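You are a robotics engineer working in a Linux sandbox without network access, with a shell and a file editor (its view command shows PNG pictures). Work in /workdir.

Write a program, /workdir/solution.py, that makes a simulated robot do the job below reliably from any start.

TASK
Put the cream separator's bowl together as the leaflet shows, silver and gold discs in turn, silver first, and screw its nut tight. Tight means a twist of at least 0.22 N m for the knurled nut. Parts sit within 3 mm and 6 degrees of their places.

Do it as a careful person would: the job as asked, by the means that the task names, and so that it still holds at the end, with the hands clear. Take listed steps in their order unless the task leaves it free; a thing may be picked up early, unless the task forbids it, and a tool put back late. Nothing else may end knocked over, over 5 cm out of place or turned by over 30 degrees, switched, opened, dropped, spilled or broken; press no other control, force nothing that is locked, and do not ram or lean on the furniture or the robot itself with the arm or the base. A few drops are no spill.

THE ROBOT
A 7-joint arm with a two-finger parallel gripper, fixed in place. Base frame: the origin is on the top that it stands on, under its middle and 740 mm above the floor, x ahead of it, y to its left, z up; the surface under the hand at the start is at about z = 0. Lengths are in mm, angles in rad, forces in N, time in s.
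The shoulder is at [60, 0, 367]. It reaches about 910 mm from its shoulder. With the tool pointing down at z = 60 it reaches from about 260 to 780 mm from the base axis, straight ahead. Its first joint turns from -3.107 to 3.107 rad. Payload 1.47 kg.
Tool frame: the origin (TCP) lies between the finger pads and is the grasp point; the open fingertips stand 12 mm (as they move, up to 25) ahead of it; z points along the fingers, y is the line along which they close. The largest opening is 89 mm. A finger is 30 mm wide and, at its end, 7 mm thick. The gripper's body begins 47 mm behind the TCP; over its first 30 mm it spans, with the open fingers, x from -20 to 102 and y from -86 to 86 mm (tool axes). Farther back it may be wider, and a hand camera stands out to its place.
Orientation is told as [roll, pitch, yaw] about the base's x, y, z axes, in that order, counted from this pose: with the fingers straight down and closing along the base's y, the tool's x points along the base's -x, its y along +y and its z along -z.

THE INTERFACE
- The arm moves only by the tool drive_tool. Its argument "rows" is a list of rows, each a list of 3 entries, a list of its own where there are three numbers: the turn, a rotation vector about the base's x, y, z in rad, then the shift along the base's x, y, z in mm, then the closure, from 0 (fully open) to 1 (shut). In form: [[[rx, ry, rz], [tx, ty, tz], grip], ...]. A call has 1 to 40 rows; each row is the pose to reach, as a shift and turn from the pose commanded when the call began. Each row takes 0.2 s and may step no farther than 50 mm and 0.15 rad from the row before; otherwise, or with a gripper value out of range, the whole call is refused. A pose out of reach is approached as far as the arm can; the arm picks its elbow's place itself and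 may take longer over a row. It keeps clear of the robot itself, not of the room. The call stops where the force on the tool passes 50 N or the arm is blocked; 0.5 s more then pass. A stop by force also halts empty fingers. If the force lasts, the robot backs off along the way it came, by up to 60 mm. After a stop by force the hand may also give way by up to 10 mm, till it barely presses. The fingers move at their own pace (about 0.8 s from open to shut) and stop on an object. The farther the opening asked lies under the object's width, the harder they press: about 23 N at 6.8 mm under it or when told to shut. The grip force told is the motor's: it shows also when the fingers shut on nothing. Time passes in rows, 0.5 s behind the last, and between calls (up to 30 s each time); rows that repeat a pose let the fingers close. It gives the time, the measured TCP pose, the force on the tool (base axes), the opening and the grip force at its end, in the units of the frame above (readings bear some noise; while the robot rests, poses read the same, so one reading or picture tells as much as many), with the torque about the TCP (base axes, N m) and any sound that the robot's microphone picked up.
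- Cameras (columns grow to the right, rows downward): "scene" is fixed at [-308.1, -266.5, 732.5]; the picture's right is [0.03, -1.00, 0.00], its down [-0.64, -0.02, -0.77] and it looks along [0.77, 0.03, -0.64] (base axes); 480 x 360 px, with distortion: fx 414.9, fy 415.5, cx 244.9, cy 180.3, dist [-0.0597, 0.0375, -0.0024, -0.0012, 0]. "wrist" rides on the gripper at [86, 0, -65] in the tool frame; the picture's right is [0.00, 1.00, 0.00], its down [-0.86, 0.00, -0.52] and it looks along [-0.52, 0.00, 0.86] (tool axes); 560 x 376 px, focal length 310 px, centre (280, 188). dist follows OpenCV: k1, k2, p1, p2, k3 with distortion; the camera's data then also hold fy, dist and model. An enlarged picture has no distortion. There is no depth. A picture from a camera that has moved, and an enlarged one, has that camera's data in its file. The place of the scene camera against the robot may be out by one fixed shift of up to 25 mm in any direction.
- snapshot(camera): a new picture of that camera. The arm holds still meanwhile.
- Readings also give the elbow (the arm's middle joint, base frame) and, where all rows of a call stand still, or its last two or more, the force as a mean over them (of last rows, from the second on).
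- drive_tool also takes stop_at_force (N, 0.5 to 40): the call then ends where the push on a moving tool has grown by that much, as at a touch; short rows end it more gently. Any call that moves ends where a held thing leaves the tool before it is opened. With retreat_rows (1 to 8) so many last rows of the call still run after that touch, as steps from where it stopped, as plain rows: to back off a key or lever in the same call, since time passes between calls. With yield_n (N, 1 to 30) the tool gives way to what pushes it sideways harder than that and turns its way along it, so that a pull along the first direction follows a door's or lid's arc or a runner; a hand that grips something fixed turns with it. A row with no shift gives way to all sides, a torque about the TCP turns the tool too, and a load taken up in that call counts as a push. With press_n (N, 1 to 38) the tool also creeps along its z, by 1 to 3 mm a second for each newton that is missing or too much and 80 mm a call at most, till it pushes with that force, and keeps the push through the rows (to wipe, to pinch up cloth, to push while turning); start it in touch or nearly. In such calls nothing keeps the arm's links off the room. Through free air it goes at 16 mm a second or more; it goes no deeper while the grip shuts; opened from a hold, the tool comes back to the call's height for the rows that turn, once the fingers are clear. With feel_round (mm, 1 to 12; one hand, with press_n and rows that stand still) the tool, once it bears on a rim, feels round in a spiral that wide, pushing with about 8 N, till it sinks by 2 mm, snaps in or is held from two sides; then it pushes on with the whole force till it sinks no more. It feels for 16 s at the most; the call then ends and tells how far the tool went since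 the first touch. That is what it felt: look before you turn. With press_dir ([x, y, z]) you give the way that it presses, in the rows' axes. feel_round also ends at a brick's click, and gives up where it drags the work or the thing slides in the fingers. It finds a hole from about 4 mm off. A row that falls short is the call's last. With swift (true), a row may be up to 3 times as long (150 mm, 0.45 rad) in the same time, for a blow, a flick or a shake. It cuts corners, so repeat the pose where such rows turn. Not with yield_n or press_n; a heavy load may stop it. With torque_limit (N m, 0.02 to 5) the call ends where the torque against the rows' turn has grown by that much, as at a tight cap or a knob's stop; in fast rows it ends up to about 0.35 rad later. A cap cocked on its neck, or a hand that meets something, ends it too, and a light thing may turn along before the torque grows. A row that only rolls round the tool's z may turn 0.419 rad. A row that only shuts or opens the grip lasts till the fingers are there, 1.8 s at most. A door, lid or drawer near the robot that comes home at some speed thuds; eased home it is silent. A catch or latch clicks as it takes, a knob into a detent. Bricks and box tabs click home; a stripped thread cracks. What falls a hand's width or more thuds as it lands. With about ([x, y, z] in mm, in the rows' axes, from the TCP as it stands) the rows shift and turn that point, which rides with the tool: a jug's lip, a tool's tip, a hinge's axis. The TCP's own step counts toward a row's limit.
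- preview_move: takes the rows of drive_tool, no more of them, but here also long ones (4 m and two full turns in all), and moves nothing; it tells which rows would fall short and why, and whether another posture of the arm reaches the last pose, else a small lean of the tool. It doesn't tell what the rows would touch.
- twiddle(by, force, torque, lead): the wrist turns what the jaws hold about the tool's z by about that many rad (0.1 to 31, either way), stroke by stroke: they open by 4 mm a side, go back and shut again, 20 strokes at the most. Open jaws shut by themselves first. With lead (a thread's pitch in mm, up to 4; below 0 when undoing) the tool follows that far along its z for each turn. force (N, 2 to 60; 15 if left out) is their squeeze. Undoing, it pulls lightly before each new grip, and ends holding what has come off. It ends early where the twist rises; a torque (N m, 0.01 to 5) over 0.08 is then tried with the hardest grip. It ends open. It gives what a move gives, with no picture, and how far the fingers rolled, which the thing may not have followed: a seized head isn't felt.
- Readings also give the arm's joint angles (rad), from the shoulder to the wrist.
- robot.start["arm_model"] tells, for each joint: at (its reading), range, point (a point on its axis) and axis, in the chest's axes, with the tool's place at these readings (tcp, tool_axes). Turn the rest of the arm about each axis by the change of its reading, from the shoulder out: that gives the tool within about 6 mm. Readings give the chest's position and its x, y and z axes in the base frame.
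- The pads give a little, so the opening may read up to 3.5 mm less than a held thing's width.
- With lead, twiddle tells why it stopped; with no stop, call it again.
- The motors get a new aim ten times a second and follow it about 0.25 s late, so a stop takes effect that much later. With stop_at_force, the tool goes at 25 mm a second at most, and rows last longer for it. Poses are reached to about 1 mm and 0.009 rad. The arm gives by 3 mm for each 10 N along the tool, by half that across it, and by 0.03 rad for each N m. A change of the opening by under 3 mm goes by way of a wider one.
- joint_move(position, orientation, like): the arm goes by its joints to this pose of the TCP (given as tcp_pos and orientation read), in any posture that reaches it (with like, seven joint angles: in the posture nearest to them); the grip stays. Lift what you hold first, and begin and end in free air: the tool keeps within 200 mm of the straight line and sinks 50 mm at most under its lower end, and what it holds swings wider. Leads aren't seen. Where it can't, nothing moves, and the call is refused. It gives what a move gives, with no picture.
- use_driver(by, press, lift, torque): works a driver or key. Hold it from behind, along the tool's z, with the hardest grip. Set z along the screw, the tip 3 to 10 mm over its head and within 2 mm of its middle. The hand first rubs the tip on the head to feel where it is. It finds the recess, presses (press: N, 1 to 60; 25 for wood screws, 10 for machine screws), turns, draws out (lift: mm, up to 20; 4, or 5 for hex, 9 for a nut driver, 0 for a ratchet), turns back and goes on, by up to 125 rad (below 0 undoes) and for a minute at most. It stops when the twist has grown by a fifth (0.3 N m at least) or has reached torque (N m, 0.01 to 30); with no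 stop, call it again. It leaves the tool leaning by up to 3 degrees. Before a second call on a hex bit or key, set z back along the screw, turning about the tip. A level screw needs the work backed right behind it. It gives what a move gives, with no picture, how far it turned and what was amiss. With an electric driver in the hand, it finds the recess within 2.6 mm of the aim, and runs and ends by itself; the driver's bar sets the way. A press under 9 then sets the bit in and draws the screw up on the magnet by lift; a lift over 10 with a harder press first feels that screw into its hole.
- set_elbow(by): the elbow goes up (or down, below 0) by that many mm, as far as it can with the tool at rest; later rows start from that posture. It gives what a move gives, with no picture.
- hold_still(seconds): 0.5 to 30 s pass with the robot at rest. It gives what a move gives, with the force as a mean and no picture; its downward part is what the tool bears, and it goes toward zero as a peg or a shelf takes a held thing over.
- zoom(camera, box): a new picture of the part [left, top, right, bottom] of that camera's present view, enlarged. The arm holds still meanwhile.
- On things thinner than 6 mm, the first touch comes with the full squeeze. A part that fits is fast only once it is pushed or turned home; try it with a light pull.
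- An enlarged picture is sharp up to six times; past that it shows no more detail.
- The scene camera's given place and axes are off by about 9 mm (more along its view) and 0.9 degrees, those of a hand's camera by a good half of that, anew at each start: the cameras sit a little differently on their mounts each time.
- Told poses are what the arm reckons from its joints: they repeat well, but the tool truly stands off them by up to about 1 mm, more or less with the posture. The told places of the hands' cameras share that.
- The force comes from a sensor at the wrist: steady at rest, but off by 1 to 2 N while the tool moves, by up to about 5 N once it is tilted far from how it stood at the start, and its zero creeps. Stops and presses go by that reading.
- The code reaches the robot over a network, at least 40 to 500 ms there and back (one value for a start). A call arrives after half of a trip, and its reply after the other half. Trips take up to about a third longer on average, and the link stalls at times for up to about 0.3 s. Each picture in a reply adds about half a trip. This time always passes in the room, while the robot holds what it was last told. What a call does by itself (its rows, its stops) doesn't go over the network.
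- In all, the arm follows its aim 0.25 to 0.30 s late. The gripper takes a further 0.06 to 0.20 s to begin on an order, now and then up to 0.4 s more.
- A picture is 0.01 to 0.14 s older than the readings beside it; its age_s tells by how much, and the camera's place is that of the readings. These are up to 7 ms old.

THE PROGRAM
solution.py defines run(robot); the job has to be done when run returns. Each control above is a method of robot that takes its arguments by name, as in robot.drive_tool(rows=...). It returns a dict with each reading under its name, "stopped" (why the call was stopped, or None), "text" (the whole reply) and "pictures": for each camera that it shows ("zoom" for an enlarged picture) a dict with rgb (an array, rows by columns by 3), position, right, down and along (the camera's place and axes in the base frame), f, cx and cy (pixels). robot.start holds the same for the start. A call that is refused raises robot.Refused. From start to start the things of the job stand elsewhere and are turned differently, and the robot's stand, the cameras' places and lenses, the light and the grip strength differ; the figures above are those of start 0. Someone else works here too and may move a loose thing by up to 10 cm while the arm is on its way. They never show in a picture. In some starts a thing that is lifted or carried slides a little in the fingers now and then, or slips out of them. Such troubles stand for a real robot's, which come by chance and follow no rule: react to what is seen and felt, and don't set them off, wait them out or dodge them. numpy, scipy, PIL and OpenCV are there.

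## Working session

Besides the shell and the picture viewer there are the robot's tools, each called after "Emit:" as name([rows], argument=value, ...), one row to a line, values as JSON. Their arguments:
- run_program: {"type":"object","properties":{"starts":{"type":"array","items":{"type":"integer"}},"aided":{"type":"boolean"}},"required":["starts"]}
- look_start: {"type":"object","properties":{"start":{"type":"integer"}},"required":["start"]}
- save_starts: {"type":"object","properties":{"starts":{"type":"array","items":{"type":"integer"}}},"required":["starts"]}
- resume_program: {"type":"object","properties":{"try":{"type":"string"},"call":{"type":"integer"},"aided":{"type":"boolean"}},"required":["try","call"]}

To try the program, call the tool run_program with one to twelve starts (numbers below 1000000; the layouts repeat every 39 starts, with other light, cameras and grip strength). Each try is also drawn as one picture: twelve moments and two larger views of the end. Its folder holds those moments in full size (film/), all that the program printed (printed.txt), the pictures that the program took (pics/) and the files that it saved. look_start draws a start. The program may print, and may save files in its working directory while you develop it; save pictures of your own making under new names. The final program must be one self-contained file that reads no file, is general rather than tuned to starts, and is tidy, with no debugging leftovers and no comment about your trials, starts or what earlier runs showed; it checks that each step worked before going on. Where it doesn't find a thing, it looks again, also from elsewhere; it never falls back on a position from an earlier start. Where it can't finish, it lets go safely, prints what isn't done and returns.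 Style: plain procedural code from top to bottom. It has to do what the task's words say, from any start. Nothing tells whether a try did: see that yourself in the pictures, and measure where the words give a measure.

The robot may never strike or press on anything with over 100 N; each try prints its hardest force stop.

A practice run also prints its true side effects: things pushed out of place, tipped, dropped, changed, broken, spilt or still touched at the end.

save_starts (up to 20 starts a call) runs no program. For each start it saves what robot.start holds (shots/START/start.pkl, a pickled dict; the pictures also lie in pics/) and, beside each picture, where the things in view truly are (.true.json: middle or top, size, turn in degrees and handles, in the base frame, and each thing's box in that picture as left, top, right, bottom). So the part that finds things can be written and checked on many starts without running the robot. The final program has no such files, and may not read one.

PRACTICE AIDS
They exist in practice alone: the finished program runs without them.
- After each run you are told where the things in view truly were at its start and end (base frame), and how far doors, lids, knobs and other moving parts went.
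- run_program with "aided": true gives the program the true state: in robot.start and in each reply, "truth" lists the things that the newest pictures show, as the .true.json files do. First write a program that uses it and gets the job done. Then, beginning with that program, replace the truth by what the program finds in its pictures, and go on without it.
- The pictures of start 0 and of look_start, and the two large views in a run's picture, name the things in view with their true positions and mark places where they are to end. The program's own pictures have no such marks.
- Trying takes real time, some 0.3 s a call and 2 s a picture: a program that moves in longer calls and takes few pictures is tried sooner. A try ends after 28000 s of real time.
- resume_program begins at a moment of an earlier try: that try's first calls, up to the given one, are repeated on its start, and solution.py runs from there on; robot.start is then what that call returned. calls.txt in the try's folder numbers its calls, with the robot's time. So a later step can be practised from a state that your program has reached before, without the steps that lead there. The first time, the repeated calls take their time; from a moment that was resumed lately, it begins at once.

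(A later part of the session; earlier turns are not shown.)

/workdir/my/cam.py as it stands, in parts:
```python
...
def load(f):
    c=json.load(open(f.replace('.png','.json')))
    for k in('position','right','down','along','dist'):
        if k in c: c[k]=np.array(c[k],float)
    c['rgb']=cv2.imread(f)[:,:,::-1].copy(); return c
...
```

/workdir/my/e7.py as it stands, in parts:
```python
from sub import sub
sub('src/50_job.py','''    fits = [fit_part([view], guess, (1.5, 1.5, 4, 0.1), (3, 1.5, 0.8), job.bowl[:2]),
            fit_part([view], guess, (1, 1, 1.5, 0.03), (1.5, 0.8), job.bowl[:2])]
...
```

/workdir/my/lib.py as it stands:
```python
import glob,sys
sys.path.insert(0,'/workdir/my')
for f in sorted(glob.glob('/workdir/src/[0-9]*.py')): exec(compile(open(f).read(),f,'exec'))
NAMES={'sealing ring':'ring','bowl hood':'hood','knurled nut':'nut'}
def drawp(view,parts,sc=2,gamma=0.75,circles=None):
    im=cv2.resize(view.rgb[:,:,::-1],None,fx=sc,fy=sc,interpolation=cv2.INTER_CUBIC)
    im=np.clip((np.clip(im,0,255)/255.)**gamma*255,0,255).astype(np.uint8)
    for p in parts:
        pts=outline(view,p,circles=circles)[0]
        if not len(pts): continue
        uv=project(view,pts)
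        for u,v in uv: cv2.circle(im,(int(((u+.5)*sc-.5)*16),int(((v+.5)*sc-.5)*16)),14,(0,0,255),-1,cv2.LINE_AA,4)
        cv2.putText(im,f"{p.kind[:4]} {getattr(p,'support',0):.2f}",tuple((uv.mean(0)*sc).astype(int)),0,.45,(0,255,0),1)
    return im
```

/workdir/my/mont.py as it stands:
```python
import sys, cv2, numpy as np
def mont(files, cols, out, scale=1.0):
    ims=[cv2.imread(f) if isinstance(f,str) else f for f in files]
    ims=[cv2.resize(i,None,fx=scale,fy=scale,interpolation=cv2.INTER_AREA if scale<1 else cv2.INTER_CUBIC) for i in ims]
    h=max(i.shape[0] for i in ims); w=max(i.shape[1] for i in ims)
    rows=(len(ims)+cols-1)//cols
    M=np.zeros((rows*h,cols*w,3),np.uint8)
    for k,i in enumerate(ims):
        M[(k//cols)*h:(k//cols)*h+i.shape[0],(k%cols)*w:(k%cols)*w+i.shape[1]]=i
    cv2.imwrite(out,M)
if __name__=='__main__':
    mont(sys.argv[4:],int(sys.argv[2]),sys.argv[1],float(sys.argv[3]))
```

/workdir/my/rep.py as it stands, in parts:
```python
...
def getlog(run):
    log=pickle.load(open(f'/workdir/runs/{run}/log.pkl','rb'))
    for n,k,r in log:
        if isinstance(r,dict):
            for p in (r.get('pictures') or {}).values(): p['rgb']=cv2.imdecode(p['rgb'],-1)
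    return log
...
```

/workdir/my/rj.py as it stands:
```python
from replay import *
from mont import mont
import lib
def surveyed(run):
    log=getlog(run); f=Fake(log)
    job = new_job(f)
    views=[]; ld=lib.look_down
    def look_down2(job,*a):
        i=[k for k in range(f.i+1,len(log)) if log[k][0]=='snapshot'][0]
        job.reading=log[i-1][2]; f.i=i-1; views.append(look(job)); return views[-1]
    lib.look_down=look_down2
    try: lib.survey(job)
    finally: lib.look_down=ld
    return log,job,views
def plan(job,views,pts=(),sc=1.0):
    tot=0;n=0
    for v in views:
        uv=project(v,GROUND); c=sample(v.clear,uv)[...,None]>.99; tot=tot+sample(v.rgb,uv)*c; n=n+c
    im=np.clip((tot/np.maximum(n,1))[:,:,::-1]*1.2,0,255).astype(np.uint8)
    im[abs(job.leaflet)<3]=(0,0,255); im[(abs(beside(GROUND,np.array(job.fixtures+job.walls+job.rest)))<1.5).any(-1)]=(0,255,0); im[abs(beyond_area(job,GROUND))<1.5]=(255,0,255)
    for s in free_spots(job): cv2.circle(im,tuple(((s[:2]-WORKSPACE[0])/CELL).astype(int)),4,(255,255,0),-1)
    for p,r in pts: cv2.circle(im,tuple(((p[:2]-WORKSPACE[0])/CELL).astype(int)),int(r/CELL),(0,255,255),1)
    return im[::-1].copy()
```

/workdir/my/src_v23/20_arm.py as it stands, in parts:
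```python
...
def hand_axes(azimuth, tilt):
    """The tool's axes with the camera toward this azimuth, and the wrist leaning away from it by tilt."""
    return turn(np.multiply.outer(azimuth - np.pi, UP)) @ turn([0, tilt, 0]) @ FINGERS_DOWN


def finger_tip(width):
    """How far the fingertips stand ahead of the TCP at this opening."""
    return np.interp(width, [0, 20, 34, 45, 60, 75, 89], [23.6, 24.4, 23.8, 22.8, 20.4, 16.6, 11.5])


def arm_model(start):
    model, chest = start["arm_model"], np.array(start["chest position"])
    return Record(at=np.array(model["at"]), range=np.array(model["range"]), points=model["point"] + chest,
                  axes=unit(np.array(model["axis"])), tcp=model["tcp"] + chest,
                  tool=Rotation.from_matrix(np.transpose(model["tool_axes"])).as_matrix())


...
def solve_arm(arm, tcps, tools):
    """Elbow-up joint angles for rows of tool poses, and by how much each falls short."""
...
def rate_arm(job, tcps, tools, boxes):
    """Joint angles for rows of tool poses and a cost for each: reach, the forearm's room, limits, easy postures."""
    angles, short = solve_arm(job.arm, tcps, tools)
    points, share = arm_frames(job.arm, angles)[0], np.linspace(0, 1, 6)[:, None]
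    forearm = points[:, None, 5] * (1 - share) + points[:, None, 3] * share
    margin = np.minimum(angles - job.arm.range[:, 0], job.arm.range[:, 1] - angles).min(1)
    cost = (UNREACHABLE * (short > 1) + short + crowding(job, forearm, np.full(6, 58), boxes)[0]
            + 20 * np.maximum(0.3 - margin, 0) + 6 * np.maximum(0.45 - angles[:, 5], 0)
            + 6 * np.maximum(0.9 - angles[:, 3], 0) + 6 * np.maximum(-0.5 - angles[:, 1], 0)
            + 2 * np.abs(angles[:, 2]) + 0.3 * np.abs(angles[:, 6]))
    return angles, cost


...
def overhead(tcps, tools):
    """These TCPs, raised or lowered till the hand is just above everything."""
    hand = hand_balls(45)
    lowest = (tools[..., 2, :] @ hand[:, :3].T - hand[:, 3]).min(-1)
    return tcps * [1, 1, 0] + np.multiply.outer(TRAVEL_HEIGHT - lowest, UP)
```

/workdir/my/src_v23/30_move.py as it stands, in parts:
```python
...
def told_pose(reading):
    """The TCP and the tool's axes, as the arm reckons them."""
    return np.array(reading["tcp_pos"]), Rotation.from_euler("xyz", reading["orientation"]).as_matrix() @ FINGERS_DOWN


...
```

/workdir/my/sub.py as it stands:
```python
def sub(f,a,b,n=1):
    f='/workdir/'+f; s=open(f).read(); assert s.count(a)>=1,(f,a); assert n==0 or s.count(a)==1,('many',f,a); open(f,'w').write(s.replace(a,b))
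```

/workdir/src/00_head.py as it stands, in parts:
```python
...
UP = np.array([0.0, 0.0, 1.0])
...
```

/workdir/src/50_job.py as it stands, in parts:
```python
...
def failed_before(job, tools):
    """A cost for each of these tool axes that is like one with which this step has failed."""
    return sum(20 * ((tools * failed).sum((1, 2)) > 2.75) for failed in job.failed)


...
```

```bash
cd /workdir/my && cat > t25.py <<'EOF'
from rj import *
log=getlog('022_start103'); arm=arm_model(log[0][2])
for kind,level,w in (('necked',31,29),('nut',7,33.5),('disc',1,60),('distr',48,21.6),('hood',77,37)):
  for r in (800,830,850,866,880,900):
    s=f'{kind} {r}: '
    for tilt in (0,.3,.66,.9,1.2):
        best=[]
        az=np.array([np.pi,0.]); 
        tool=hand_axes(0.,tilt); spot=np.array([60+r,0,level]); tcp=spot-tool@[-7,0,finger_tip(w)-6]
        T=np.array([tcp,tcp+42*UP,overhead(tcp,tool)])
        s+=f' t{tilt} {solve_arm(arm,T,np.array([tool]*3))[1].round().astype(int)}'
    print(s)
EOF
python t25.py; python - <<'EOF'
import glob,json,numpy as np,collections
R=collections.defaultdict(list)
for d in glob.glob('/workdir/shots/*'):
    seen={}
    for f in glob.glob(d+'/pics/*.true.json'):
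        j=json.load(open(f)); 
        for t in (j if isinstance(j,list) else j.get('things',[])):
            c=t.get('centre') or t.get('middle'); seen[(t['name'],tuple(np.round(c)))]=1
    for n,c in seen: R[n].append(round(np.hypot(c[0]-60,c[1])))
for n in R: print(n,sorted(R[n])[:4],sorted(R[n])[-8:])
EOF
```

```text
necked 800:  t0 [85 82 87] t0.3 [18 13 12] t0.66 [0 0 0] t0.9 [0 0 0] t1.2 [0 0 0]
necked 830:  t0 [115 112 117] t0.3 [47 42 41] t0.66 [0 0 0] t0.9 [0 0 0] t1.2 [0 0 0]
necked 850:  t0 [135 132 137] t0.3 [66 61 60] t0.66 [8 0 0] t0.9 [0 0 0] t1.2 [6 0 0]
necked 866:  t0 [152 149 153] t0.3 [81 77 76] t0.66 [25 16  0] t0.9 [11  0  0] t1.2 [19  1  0]
necked 880:  t0 [166 163 168] t0.3 [95 90 90] t0.66 [38 29 17] t0.9 [23 10  0] t1.2 [34 18  0]
necked 900:  t0 [187 184 189] t0.3 [115 110 109] t0.66 [58 49 37] t0.9 [42 29  5] t1.2 [53 37  0]
nut 800:  t0 [88 84 87] t0.3 [22 15 13] t0.66 [0 0 0] t0.9 [0 0 0] t1.2 [0 0 0]
nut 830:  t0 [118 114 117] t0.3 [51 44 41] t0.66 [0 0 0] t0.9 [0 0 0] t1.2 [0 0 0]
nut 850:  t0 [138 134 137] t0.3 [70 64 61] t0.66 [16  3  0] t0.9 [1 0 0] t1.2 [17  0  0]
nut 866:  t0 [154 150 153] t0.3 [85 79 76] t0.66 [32 21  0] t0.9 [19  1  0] t1.2 [30 13  0]
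nut 880:  t0 [169 165 168] t0.3 [99 93 90] t0.66 [45 34 17] t0.9 [32 17  0] t1.2 [46 28  0]
nut 900:  t0 [190 186 189] t0.3 [119 113 110] t0.66 [64 54 37] t0.9 [50 36  7] t1.2 [64 46  0]
disc 800:  t0 [89 85 87] t0.3 [25 18 14] t0.66 [0 0 0] t0.9 [0 0 0] t1.2 [0 0 0]
disc 830:  t0 [119 114 117] t0.3 [53 46 42] t0.66 [0 0 0] t0.9 [0 0 0] t1.2 [6 0 0]
disc 850:  t0 [139 135 137] t0.3 [73 66 62] t0.66 [21  6  0] t0.9 [7 0 0] t1.2 [25  3  0]
disc 866:  t0 [156 151 153] t0.3 [88 81 77] t0.66 [36 25  3] t0.9 [24  8  0] t1.2 [39 18  0]
disc 880:  t0 [170 166 168] t0.3 [102  95  91] t0.66 [49 38 19] t0.9 [37 23  0] t1.2 [52 34  0]
disc 900:  t0 [191 187 189] t0.3 [122 115 111] t0.66 [68 58 39] t0.9 [56 42  7] t1.2 [70 51  0]
distr 800:  t0 [84 82 87] t0.3 [15 11 12] t0.66 [0 0 0] t0.9 [0 0 0] t1.2 [0 0 0]
distr 830:  t0 [114 112 117] t0.3 [44 40 41] t0.66 [0 0 0] t0.9 [0 0 0] t1.2 [0 0 0]
distr 850:  t0 [134 132 137] t0.3 [63 60 60] t0.66 [3 0 0] t0.9 [0 0 0] t1.2 [0 0 0]
distr 866:  t0 [150 148 153] t0.3 [79 75 76] t0.66 [21 12  0] t0.9 [1 0 0] t1.2 [13  0  0]
distr 880:  t0 [165 163 168] t0.3 [93 89 90] t0.66 [34 26 17] t0.9 [17  3  0] t1.2 [27  7  0]
distr 900:  t0 [186 184 189] t0.3 [113 109 109] t0.66 [54 46 37] t0.9 [36 25  5] t1.2 [45 31  0]
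hood 800:  t0 [82 82 87] t0.3 [12 10 13] t0.66 [0 0 0] t0.9 [0 0 0] t1.2 [0 0 0]
hood 830:  t0 [112 112 117] t0.3 [41 39 41] t0.66 [0 0 0] t0.9 [0 0 0] t1.2 [0 0 0]
hood 850:  t0 [132 132 137] t0.3 [61 58 61] t0.66 [0 0 0] t0.9 [0 0 0] t1.2 [0 0 0]
hood 866:  t0 [149 148 153] t0.3 [76 74 76] t0.66 [15 11  0] t0.9 [0 0 0] t1.2 [0 0 0]
hood 880:  t0 [163 163 168] t0.3 [90 88 90] t0.66 [29 22 17] t0.9 [12  0  0] t1.2 [16  0  0]
hood 900:  t0 [184 184 189] t0.3 [110 108 110] t0.66 [48 42 37] t0.9 [29 19  9] t1.2 [35 19  0]
silver disc [211, 233, 237, 242] [695, 703, 703, 706, 707, 710, 716, 723]
gold disc [143, 149, 164, 171] [786, 787, 789, 789, 789, 791, 798, 812]
sealing ring [347, 353, 417, 444] [634, 635, 643, 664, 664, 683, 696, 698]
distributor [178, 196, 205, 207] [790, 795, 811, 819, 821, 823, 830, 833]
necked disc [196, 224, 226, 231] [735, 737, 757, 769, 770, 779, 804, 809]
bowl hood [212, 224, 303, 346] [580, 581, 591, 599, 625, 632, 652, 788]
knurled nut [214, 226, 286, 306] [679, 680, 687, 703, 708, 732, 733, 742]
ring rest [460, 463, 463, 494] [494, 497, 511, 525, 525, 530, 541, 597]
drying board [266, 276, 287, 288] [401, 589, 595, 621, 625, 630, 641, 661]
separator leaflet [511, 531, 685] [511, 531, 685]
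```

```bash
cd /workdir/my && python - <<'EOF'
from rj import *
log=getlog('022_start103'); arm=arm_model(log[0][2]); print(arm.range.T)
for i in (270,272,286,428,430,431):
    n,k,r=log[i]; print(i,n,r['tcp_pos'],r['orientation'],r['joint angles'],(r['stopped'] or '')[:330])
    tcp,tool=told_pose(r); print('   model',*solve_arm(arm,tcp[None],tool[None]))
EOF
```

```text
[[-3.05 -2.02 -3.05 -0.05 -3.05 -1.66 -3.05]
 [ 3.05  2.06  3.05  3.16  3.05  3.11  3.05]]
270 drive_tool [856.9, -312.5, 89.8] [0.009, 0.906, 3.035] [-0.386, 1.559, 0.084, 0.55, 0.782, 0.22, -1.011] 
   model [[-0.36  1.56  0.    0.53  0.9   0.24 -1.05]] [0.]
272 drive_tool [853.7, -311.9, 65.6] [-0.003, 0.894, 3.032] [-0.433, 1.714, 0.298, 0.363, 0.361, 0.257, -0.81] 
   model [[-0.41  1.7   0.19  0.38  0.53  0.26 -0.87]] [0.49]
286 drive_tool [854.6, -305.3, 109.5] [0.003, -0.703, -0.637] [-0.332, 1.58, -0.042, 0.375, -0.316, 0.534, -2.606] 
   model [[-0.34  1.57 -0.    0.39 -0.37  0.53 -2.59]] [0.02]
428 drive_tool [854.4, -304.5, 85.3] [-0.003, 1.201, 2.508] [-0.028, 1.892, -1.274, 0.62, 0.808, -0.079, 0.696] 
   model [[-0.01  1.82 -1.19  0.73  0.35 -0.14  1.06]] [0.]
430 drive_tool [852.9, -304.0, 48.9] [-0.003, 1.201, 2.508] [-0.202, 1.922, -1.449, 0.393, 0.075, 0.007, 1.527] 
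   model [[-0.47  1.73  0.52  0.39 -2.44  0.36  2.01]] [15.67]
431 drive_tool [852.9, -303.9, 49.0] [-0.011, 1.201, 2.501] [-0.201, 1.92, -1.447, 0.396, 0.073, 0.005, 1.531] 
   model [[-0.47  1.73  0.51  0.39 -2.44  0.36  2.02]] [15.56]
```

```bash
cd /workdir/my && cat > e8.py <<'EOF'
from sub import sub
sub('src/50_job.py','''    return sum(20 * ((tools * failed).sum((1, 2)) > 2.75) for failed in job.failed)''','''    return sum(20 * np.exp(((tools * failed).sum((1, 2)) - 3) / 0.2) for failed in job.failed)''')
sub('src/20_arm.py','UNREACHABLE * (short > 1) + short +','UNREACHABLE * (short > 1) + 2 * short +')
EOF
python e8.py; cat exp_slip.py; cd ..; sh mkx.sh slip
```

```text
import sys as _sys
_order, _take_hold = order, take_hold
_S = Record(rng=None, armed=None, done={}, held=None)
_P = {"ring": .7, "distributor": .7, "silver disc": .2, "gold disc": .2, "necked disc": .7, "hood": .7, "nut": .7}
def take_hold(job, part):
    if _S.rng is None: _S.rng = np.random.default_rng(int(abs(job.robot.start["pictures"]["wrist"]["rgb"].astype(int).sum())))
    held = _take_hold(job, part); _S.armed = None; _S.held = held
    key = (part.kind, len(job.bowl))
    if held is not None and key not in _S.done:
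        _S.done[key] = 1
        if _S.rng.random() < _P[part.kind]: _S.armed = _S.rng.choice(["lift", "arc_to"])
    return held
def order(job, control, **k):
    if _S.armed and control == "drive_tool" and "stop_at_force" not in k and _sys._getframe(2).f_code.co_name == _S.armed and len(k["rows"]) > 2:
        rows = [list(r) for r in k["rows"]]; j = _S.rng.integers(0, max(len(rows) - 3, 1))
        for r in rows[j:]: r[2] = 1 - min(_S.held.grasp.width + 14, 89) / 89
        print("DROP", _S.held.kind, _S.armed, j, len(rows)); _S.armed = None
        _order(job, control, rows=rows + rows[-1:] * 2)
        return _order(job, control, rows=[[[0, 0, 0], [0, 0, 0], 1]] * 6)
    return _order(job, control, **k)
```

```bash
cd /workdir; ls; ls runs | tail -20; wc -l src/*.py; cat mk.sh mkx.sh
```

```text
__pycache__
mk.sh
mkx.sh
my
pics
runs
shots
solution.py
src
src_v1
start0
023_start121
023_start122
023_start123
023_start124
023_start125
023_start126
023_start127
023_start128
023_start45
024_start124
024_start126
024_start45
025_start121
025_start122
025_start124
025_start45
026_start121
026_start122
026_start124
026_start45
  107 src/00_head.py
  279 src/10_see.py
  124 src/15_tumbled.py
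  153 src/20_arm.py
  222 src/30_move.py
  316 src/40_find.py
  481 src/50_job.py
 1682 total
cd /workdir; cat src/[0-9]*.py my/dev.py > solution.py; python3 -m py_compile solution.py
cd /workdir; cat src/[0-9]*.py my/exp_$1.py my/dev.py > solution.py; python3 -m py_compile solution.py
```

```bash
cd /workdir; cat src/00_head.py src/10_see.py
```

```text
"""Assemble the cream separator's bowl: ring, distributor, ten discs, necked disc, hood, nut.

Every part is a solid of revolution. It is found by fitting its circles to the edges in the hand
camera's pictures, measured again in the fingers beside the spindle, lowered by feel and checked
where it sits. Lengths are in mm, angles in rad.
"""
from itertools import product
from types import SimpleNamespace as Record

import cv2
import numpy as np
from scipy.optimize import least_squares, minimize
from scipy.spatial import ConvexHull
from scipy.spatial.transform import Rotation

UP = np.array([0.0, 0.0, 1.0])

# Shapes, as (radius, height over the foot): "body" is the outer profile, "edges" and "under" are the circles
# that show as edges from above and from below, "creases" show from aside, and on "skin" the colour is read.
DISC = dict(body=[(30, 0), (30, 2), (15.3, 16.4), (11.4, 16.5)], edges=[(30, 1.6), (15.3, 16.4), (11.4, 16.4)],
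            under=[(30, 0.4), (17, 14.4), (11.4, 15)], creases=[], skin=(23, 8.9), rests=24.2)
SHAPES = {
    "base": Record(body=[(39.5, 26), (39.5, 33), (32.4, 33.1), (32.4, 39), (31, 41), (7, 41.1), (7, 123), (5.4, 125)],
                   edges=[(39.3, 32.8), (5.6, 125)], skin=(47, 25), rests=0, colour="wood"),
    "ring": Record(body=[(38.5, 0), (38.5, 0.1)], edges=[(38.5, 2.4), (33.7, 2.4)], under=[(38.5, 1.6), (33.7, 1.6)],
                   creases=[], skin=(36.1, 4.2), rests=12, colour="red"),
    "distributor": Record(body=[(26, 0), (26, 3), (13.5, 16), (10.8, 16.1), (10.8, 59), (9.2, 62), (7.5, 62.1)],
                          edges=[(26, 2.5), (10.8, 59), (7.5, 62)], under=[(26, 0.5), (10.8, 59)],
                          creases=[(13.5, 16)], skin=(20, 9.3), rests=0, colour="grey"),
    "silver disc": Record(colour="grey", **DISC),
    "gold disc": Record(colour="gold", **DISC),
    "necked disc": Record(body=[(30, 0), (30, 2), (14.5, 17), (14.5, 33), (13.5, 34), (11.5, 34.1)],
                          edges=[(30, 1.6), (14.3, 33.2), (11.5, 34)], under=[(30, 0.4), (11.5, 17)],
                          creases=[(14.5, 17)], skin=(23, 8.9), rests=0, colour="blue"),
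    "hood": Record(body=[(36.6, 0), (36, 44), (18.6, 63), (18.6, 80), (17.6, 81), (7.6, 81.1)],
                   edges=[(36.6, 1), (18.3, 80.5), (7.6, 81)], under=[(36.6, 0.3), (33, 0), (33, 43)],
                   creases=[(36, 43), (18.6, 63)], skin=(13, 81), rests=0, colour="grey"),
    "nut": Record(body=[(6.8, -0.1), (16.8, 0), (16.8, 13), (16, 14), (6.8, 14.1)], edges=[(16.3, 13.7), (6.8, 14)],
                  under=[(16.3, -0.1), (6.8, -0.1), (16.8, 13)], creases=[(16.8, 0.5)], skin=(11.5, 14), rests=0, colour="gold"),
}
TWO_FACED = ("ring", "nut")
PLAIN_DISCS = ("silver disc", "gold disc")
ASSEMBLY = ["ring", "distributor", *PLAIN_DISCS * 5, "necked disc", "hood", "nut"]
SEATS = [33, 41] + [44 + 3.5 * k for k in range(11)] + [37, 118]
BLOCK = np.array([58.0, 50.0, 25.0])  # the half length, half width and height of the base's wooden block
SPINDLE_TOP = 125.0
NUT_TURNS = 24.0  # the least that the nut turns from the thread's start to its seat
EDGE_FLOOR = 0.025  # the weakest step in log brightness that counts as an edge
SURE_FIT = {"ring": 0.63, "distributor": 0.63, "silver disc": 0.7, "gold disc": 0.7, "necked disc": 0.6,
            "hood": 0.5, "nut": 0.7}

# The bench is mapped on a grid of square cells.
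WORKSPACE = np.array([[-400.0, -750.0], [1050.0, 1000.0]])
CELL = 2.5
GROUND = np.dstack(np.meshgrid(*[np.arange(low, high, CELL) for low, high in WORKSPACE.T], 0.0)).astype(np.float32)

# The robot. Obstacles are boxes: x, y, two half widths, yaw, a radius that pads them, and their top.
SHOULDER = np.array([60.0, 0.0])
PLATE, PLATE_TOP = np.array([[-140.0, -125.0], [147.0, 215.0]]), 100.0
ROBOT_BOXES = [[*PLATE.mean(0), *np.ptp(PLATE, axis=0) / 2, 0, 0, PLATE_TOP],
               [*SHOULDER, 0, 0, 0, 70, 330], [-100, 170, 0, 0, 0, 35, 1200]]
FINGERS_DOWN = np.diag([-1.0, 1.0, -1.0])
CAMERA = np.array([86.0, 0.0, -65.0])
CAMERA_DOWN = 0.54  # the hand's tilt at which its camera looks straight down
SIGHT_LINE = np.array([-np.sin(CAMERA_DOWN), 0, np.cos(CAMERA_DOWN)])
ERROR_SPREAD = np.repeat([10.0, 0.02, 0.003], [3, 3, 7])  # of the camera's shift and turn, and of the joints' readings
WIDEST = 89.0
PAD_EDGES = [((-10, 44.45, 10.7), (8, 44.45, 10.7)), ((-15, 44.45, 6), (-15, 44.45, -8))]  # of an open finger
HAND_TILTS = np.array([-0.78, 1.2])  # farther than this the hand meets the bench
AZIMUTHS = np.radians(np.arange(-175, 180, 10))
TRAVEL_HEIGHT = 190.0  # of the hand's lowest point
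CARRY_HEIGHT = 142.0  # of the held part's lowest point
UNREACHABLE = 100.0  # the cost of a pose out of reach
TOO_CROWDED = 60.0  # the cost above which the hand does not go
WALL_GAP = 95.0  # from the leaflet's lower edge to the beam on the wall

# Grasps for the way onto the spindle. The point of the part's axis at "level" over its foot comes to lie at
# x and y in the tool's axes, "depth" behind the fingertips. The hand leans by "tilt", so that the spindle passes
# between its body and its camera. The part is let go "falls" above its seat.
LEAN = 0.66
DISC_GRASP = Record(level=1, x=-6, ys=[0], depth=6, width=60, opening=76, release=72, tilt=LEAN, falls=7)
GRASPS = {
    "ring": Record(level=2, x=-8, ys=[-36, 36], depth=6, width=6, opening=22, release=14, tilt=LEAN, falls=14.5),
    "distributor": Record(level=50, x=0, ys=[0], depth=10, width=21.6, opening=48, release=40, tilt=LEAN, falls=0),
    "silver disc": DISC_GRASP,
    "gold disc": DISC_GRASP,
    "necked disc": Record(level=30, x=-4, ys=[0], depth=7, width=29, opening=52, release=45, tilt=LEAN, falls=0),
    "hood": Record(level=76.5, x=-4, ys=[0], depth=7, width=37.2, opening=60, release=55, tilt=LEAN, falls=0),
    "nut": Record(level=9, x=0, ys=[0], depth=5.5, width=33.5, opening=55, release=50, tilt=0.0, falls=0),
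}
# A disc that lies flat offers only its thin rim. The pads' corners reach it, and a hard squeeze would shoot it out.
RIM_GRASP = Record(level=1, x=-13, ys=[0], depth=-0.3, width=60, opening=68, tilt=LEAN, cost=9)
GENTLE_SQUEEZE = 6.0  # by how much the opening asked for lies under the rim's width

# Where a part that lies awkwardly can be pinched, as (level, width, the level under which it is wider),
# and the most that it may lean when let go if it is to fall on its foot.
PINCHES = {
    "ring": [(2, 6, -np.inf)],
    "distributor": [(48, 21.6, 17), (1.5, 52, -np.inf)],
    "silver disc": [(1, 60, -np.inf)],
    "gold disc": [(1, 60, -np.inf)],
    "necked disc": [(31, 29, 17), (1, 60, -np.inf)],
    "hood": [(77, 37.2, 63), (32, 72, -np.inf)],
    "nut": [(7, 33.5, -np.inf)],
}
RIGHTS_ITSELF = {"ring": 1.0, "distributor": 0.6, "silver disc": 1.3, "gold disc": 1.3, "necked disc": 1.0,
                 "hood": 0.5, "nut": 0.7}


# ---------------------------------------------------------------- pictures

def turn(vector):
    return Rotation.from_rotvec(vector).as_matrix()


def unit(vector):
    return vector / np.linalg.norm(vector, axis=-1, keepdims=True)


def make_view(picture):
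    """A picture with its camera, as told."""
    told = Rotation.from_matrix([picture["right"], picture["down"], picture["along"]]).as_matrix()
    rgb = np.asarray(picture["rgb"])[..., :3].astype(np.float32)
    view = Record(rgb=rgb, told=(np.array(picture["position"], float), told), dist=picture.get("dist"),
                  f=np.array([picture["f"], picture.get("fy") or picture["f"]]),
                  middle=np.array([picture["cx"], picture["cy"]]), clear=np.ones(rgb.shape[:2], np.float32),
                  soft=cv2.GaussianBlur(np.log(rgb + 25), (0, 0), 0.9))
    view.position, view.axes = view.told
    return view


def remount(view, mount, swing=np.eye(3), offset=0.0):
    """Correct a view by its camera's shift and turn on the mount, and by the error of the arm that bears it."""
    position, axes = view.told
    view.position = swing @ (position + mount[:3] @ axes) + offset
    view.axes = turn(mount[3:]).T @ axes @ swing.T


def project(view, points):
    local = (points - view.position) @ view.axes.T
    xy = local[..., :2] / np.maximum(local[..., 2:], 5.0)
    if view.dist is not None:
        k1, k2, p1, p2 = view.dist[:4]
        x, y = np.clip(xy[..., 0], -2, 2), np.clip(xy[..., 1], -2, 2)
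        r2 = x * x + y * y
        grow = 1 + k1 * r2 + k2 * r2 * r2
        xy = np.stack([x * grow + 2 * p1 * x * y + p2 * (r2 + 2 * x * x),
                       y * grow + p1 * (r2 + 2 * y * y) + 2 * p2 * x * y], -1)
    return xy * view.f + view.middle


def ground_point(view, pixel, height):
    ray = np.r_[(np.asarray(pixel) - view.middle) / view.f, 1.0] @ view.axes
    return view.position + ray * (height - view.position[2]) / min(ray[2], -0.2)


def sample(image, pixels, border=cv2.BORDER_CONSTANT):
    grid = pixels.astype(np.float32)
    if grid.ndim == 2:
        return cv2.remap(image, grid[None], None, cv2.INTER_LINEAR, borderMode=border)[0]
    return cv2.remap(image, grid, None, cv2.INTER_LINEAR, borderMode=border)


def chroma(rgb):
    """Redness and blueness against green, whatever the brightness."""
    level = np.log(rgb + 6.0)
    return np.stack([level[..., 0] - level[..., 1], level[..., 2] - level[..., 1]], -1)


def bench_tint(view):
    """The chroma of the bench top, the commonest bright warm colour; other colours are judged against it."""
    rgb = view.rgb[view.clear > 0]
    tints = chroma(rgb)
    warm = (tints[:, 0] - tints[:, 1] > 0.08) & (rgb[:, 1] > np.percentile(rgb[:, 1], 35))
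    counts, red, blue = np.histogram2d(*tints[warm].T, bins=80, range=[(-0.4, 0.4), (-0.8, 0.0)])
    i, j = np.unravel_index(cv2.GaussianBlur(counts, (0, 0), 2).argmax(), counts.shape)
    return np.array([red[i], blue[j]]) + 0.005


def has_colour(tint, colour):
    red, blue = tint[..., 0], tint[..., 1]
    return {"grey": (blue > 0.03) & (blue < 0.55) & (np.abs(red) < 0.2),
            "gold": (blue < -0.3) & (red > 0.03) & (red < 0.45),
            "blue": (blue > 0.54) & (red < -0.25),
            "red": (red > 0.35) & (blue > -0.25),
            "wood": (red > 0.12) & (red < 0.5) & (blue < 0.0)}[colour]


# ---------------------------------------------------------------- finding round parts

def circle(radius, height, count, phase=0.0):
    angles = np.linspace(0, 2 * np.pi, count, endpoint=False) + phase
    return np.stack([radius * np.cos(angles), radius * np.sin(angles), np.full(count, float(height))], -1)


def frame_of(axis):
    """The shortest turn that takes the vertical to this axis."""
    side = np.cross(UP, axis)
    size = np.linalg.norm(side)
    return turn(side / size * np.arctan2(size, axis[2])) if size > 1e-6 else np.diag([1.0, axis[2], axis[2]])


def hidden_by(part, points, eye):
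    """Which of these points the part's wall hides from the eye."""
    frame = frame_of(part.axis)
    local = (points - part.foot) @ frame
    rays = unit((eye - part.foot) @ frame - local)
    body = np.array(SHAPES[part.kind].body) - [0.3, 0]
    (radii, lows), (widenings, rises) = body[:-1].T, np.diff(body, axis=0).T
    wall, slope = radii + (local[:, 2:] - lows) * widenings / rises, rays[:, 2:] * widenings / rises
    a, b, c = ((u[:, :2] * v[:, :2]).sum(1, keepdims=True) - less
               for u, v, less in ((rays, rays, slope ** 2), (local, rays, wall * slope), (local, local, wall ** 2)))
    meets = b * b > a * c
    distances = (np.multiply.outer([1, -1], np.sqrt(meets * (b * b - a * c))) - b) / (a + 1e-12)
    heights = local[:, 2:] + distances * rays[:, 2:] - lows
    return (meets & (distances > 0.8) & (heights >= 0) & (heights <= rises)).any((0, 2))


def circle_lines(circles):
    rings = [circle(radius, height, int(24 + 1.2 * radius)) for radius, height in circles]
    return [(ring, unit(np.cross(UP, ring))) for ring in rings]


def flank_lines(kind, eye):
    """The straight lines along which the part's wall turns away from an eye that is given in its axes."""
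    body, lines = np.array(SHAPES[kind].body), []
    for (radius, low), (widening, rise) in zip(body, np.diff(body, axis=0)):
        cosine = (radius + widening / rise * (eye[2] - low)) / (np.hypot(*eye[:2]) + 1e-6)
        if rise > 5 and abs(cosine) < 1:
            for angle in np.arctan2(eye[1], eye[0]) + np.arccos(cosine) * np.array([1, -1]):
                outward = np.array([np.cos(angle), np.sin(angle), 0])
                along, shares = widening * outward + rise * UP, np.linspace(0.1, 0.9, int(rise / 2.5) + 2)
                lines.append((radius * outward + low * UP + np.outer(shares, along), np.outer(shares > 0, unit(along))))
    return lines


def outline(view, part, others=(), circles=None):
    """The visible points of the part's edges with their tangents and line numbers, and the share that is visible.

    The edges are these circles, else those of an upright part, or all that a tumbled one shows.
    """
    shape, frame = SHAPES[part.kind], frame_of(part.axis)
    eye = (view.position - part.foot) @ frame
    if circles is None and getattr(part, "tumbled", False):
        lines = circle_lines(shape.edges + shape.creases if unit(eye)[2] > -0.25 else shape.under)
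        lines += flank_lines(part.kind, eye)
    else:
        lines = circle_lines(circles or shape.edges)
    points, tangents = (np.vstack(column) @ frame.T for column in zip(*lines))
    points += part.foot
    which = np.concatenate([np.full(len(line), k) for k, (line, _) in enumerate(lines)])
    seen = sample(view.clear, project(view, points)) > 0.99
    for body in (part, *others):
        seen &= ~hidden_by(body, points, view.position)
    return points[seen], tangents[seen], which[seen], seen.mean()


def find_edges(view, points, tangents, reach):
    """The best edge within reach (pixels) across each model point: its pixel, normal and strength."""
    pixels = project(view, points)
    along = unit(project(view, points + 0.05 * tangents) - pixels)
    normals = np.stack([along[:, 1], -along[:, 0]], -1)
    steps = np.arange(-np.ceil(reach) - 1, np.ceil(reach) + 1.1, 0.5)
    line = pixels[:, None] + steps[None, :, None] * normals[:, None]
    profile = sum(sample(view.soft, line + k * along[:, None], cv2.BORDER_REPLICATE) for k in (-1.5, 0, 1.5)) / 3
    slope = np.linalg.norm(profile[:, 2:] - profile[:, :-2], axis=-1)
    before, here, after = slope[:, :-2], slope[:, 1:-1], slope[:, 2:]
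    peaks = (here >= before) & (here > after)
    worth = peaks * np.sqrt(here) * np.exp(-0.7 * (steps[2:-2] / reach) ** 2)
    rows, best = np.arange(len(points)), worth.argmax(1)
    before, here, after = before[rows, best], here[rows, best], after[rows, best]
    offset = steps[2:-2][best] + 0.25 * (before - after) / np.minimum(before - 2 * here + after, -1e-6)
    return pixels + offset[:, None] * normals, normals, here * peaks[rows, best]


def fit_part(views, guess, freedom=(50, 50, 0.01, 1e-4), reaches=(4, 2.5, 1.2, 0.8), others=(), circles=None):
    """Move a guessed part till its edges lie on those of the pictures.

    freedom: how far it may plausibly be off in x, y, z and tilt; reaches: search widths in mm.
    The result's support is the share of its visible outline that the pictures confirm.
    """
    part = Record(**{**vars(guess), "support": 0.0, "shown": 0.0})
    spread, change = np.array([*freedom, freedom[3]], float), np.zeros(5)

    def frame(change):
        return frame_of(guess.axis) @ turn([change[3], change[4], 0])

    def misses(change):
        foot, axes = guess.foot + change[:3], frame(change)
        return np.concatenate([((project(view, foot + points @ axes.T) - pixels) * normals).sum(1)
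                               for view, points, pixels, normals in matches])

    for reach in reaches:
        matches, facts, shown = [], [], []
        for number, view in enumerate(views):
            points, tangents, which, share = outline(view, part, others, circles)
            shown.append(share)
            if len(points) >= 12:
                scale = view.f[0] / max((part.foot - view.position) @ view.axes[2], 30.0)
                pixels, normals, strength = find_edges(view, points, tangents, max(reach * scale, 1.5))
                matches.append((view, (points - part.foot) @ frame(change), pixels, normals))
                facts.append([strength > EDGE_FLOOR, which + 100 * number, np.full(len(which), scale)])
        part.shown = np.mean(shown)
        if not matches:
            return part
        firm, which, scale = np.hstack(facts)
        tolerance = np.maximum(0.25 * reach * scale, 0.4)
        for _ in range(4):
            miss = misses(change)
            slopes = np.stack([(misses(change + 1e-3 * e) - miss) * 1e3 for e in np.eye(5)], -1)
            weights = firm / (1 + (miss / tolerance) ** 2) / tolerance ** 2 / 4
            change -= np.linalg.solve((slopes.T * weights) @ slopes + np.diag(spread ** -2),
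                                      (slopes.T * weights) @ miss + change / spread ** 2)
        part.foot, part.axis = guess.foot + change[:3], frame(change) @ UP
    good = firm * (np.abs(misses(change)) < np.maximum(0.55 * reaches[-1] * scale, 0.9))
    part.support = float(np.mean([good[which == k].mean() for k in set(which) if (which == k).sum() > 5] or [0]))
    return part


def shows_colour(views, part, others=()):
    """Whether the pictures have the part's colour where the part would be."""
    points = part.foot + circle(*SHAPES[part.kind].skin, 48) @ frame_of(part.axis).T
    tints = []
    for view in views:
        pixels = project(view, points)
        seen = sample(view.clear, pixels) > 0.99
        for other in others:
            seen &= ~hidden_by(other, points, view.position)
        tints += list(chroma(sample(view.rgb, pixels))[seen] - view.tint)
    return len(tints) > 3 and bool(has_colour(np.median(tints, axis=0), SHAPES[part.kind].colour))


def is_print(view, part):
    """Whether a seeming distributor has paper round it; the leaflet's pale prints can pass for one."""
    pixels = project(view, part.foot + np.vstack([circle(radius, 0, 32) for radius in (38, 46)]))
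    pale = has_colour(chroma(sample(view.rgb, pixels)) - view.tint, "grey")
    shown = sample(view.clear, pixels) > 0.99
    return part.kind == "distributor" and (pale & shown).sum() > 0.28 * shown.sum()


def roundness_maps(view, corner, size, cell, circles):
    """For each circle (radius, height), how well it fits the picture round each cell of a level grid."""
    x, y = np.meshgrid(corner[0] + cell * np.arange(size[0]), corner[1] + cell * np.arange(size[1]))
    maps = []
    for radius, height in circles:
        pixels = project(view, np.stack([x, y, np.full(x.shape, height)], -1))
        level = sample(view.soft, pixels, cv2.BORDER_REPLICATE)
        gx, gy = (cv2.Sobel(level, cv2.CV_32F, i, 1 - i, scale=0.125) for i in (1, 0))
        xx, yy, xy = (gx * gx).sum(-1), (gy * gy).sum(-1), (gx * gy).sum(-1)
        weight = sample(view.clear, pixels) / (xx + yy + 0.03 ** 2)
        half = int(radius / cell) + 3
        u, v = np.meshgrid(*[np.arange(-half, half + 1.0)] * 2)
        band = np.exp(-(np.hypot(u, v) - radius / cell) ** 2)
        band /= band.sum() * np.maximum(u * u + v * v, 1)
        maps.append(cv2.filter2D((xx - yy) * weight, -1, band * (u * u - v * v), borderType=cv2.BORDER_CONSTANT)
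                    + cv2.filter2D(2 * xy * weight, -1, band * 2 * u * v, borderType=cv2.BORDER_CONSTANT))
    return maps


def detect(view, kind, near=None, within=0.0, height=None, least=0.55):
    """The upright parts of this kind in the picture (or near a place), the surest first."""
    shape = SHAPES[kind]
    height = shape.rests if height is None else height
    rows, columns = view.clear.shape
    seen = np.array([ground_point(view, (u, v), height)[:2] for u in (0, columns) for v in (0, rows)])
    low, high = np.maximum(seen.min(0), WORKSPACE[0]), np.minimum(seen.max(0), WORKSPACE[1])
    if near is not None:
        low, high = np.maximum(low, near[:2] - within - 45), np.minimum(high, near[:2] + within + 45)
    if (high - low).min() < 30:
        return []
    cell = float(np.clip(0.9 * (view.position[2] - height) / view.f[0], 0.8, 1.8))
    size = ((high - low) / cell).astype(int)
    score = np.mean(roundness_maps(view, low, size, cell, [(r, z + height) for r, z in shape.edges]), axis=0)
    peaks = np.argwhere((score == cv2.dilate(score, np.ones((15, 15)))) & (score > 0.3))
    found = []
    for row, column in sorted(peaks.tolist(), key=lambda p: -score[p[0], p[1]])[:24]:
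        guess = Record(kind=kind, foot=np.r_[low + cell * np.array([column, row]), height], axis=UP)
        if near is not None and np.linalg.norm(guess.foot[:2] - near[:2]) > within:
            continue
        if not shows_colour([view], guess) or is_print(view, guess):
            continue
        part = fit_part([view], guess, (50, 50, 2, 1e-4), (2.5, 1.2, 0.8))
        part.score = (part.support + float(score[row, column])) / 2
        if part.score > least and part.shown > 0.4:
            found.append(part)
    return sorted(found, key=lambda part: -part.score)
```

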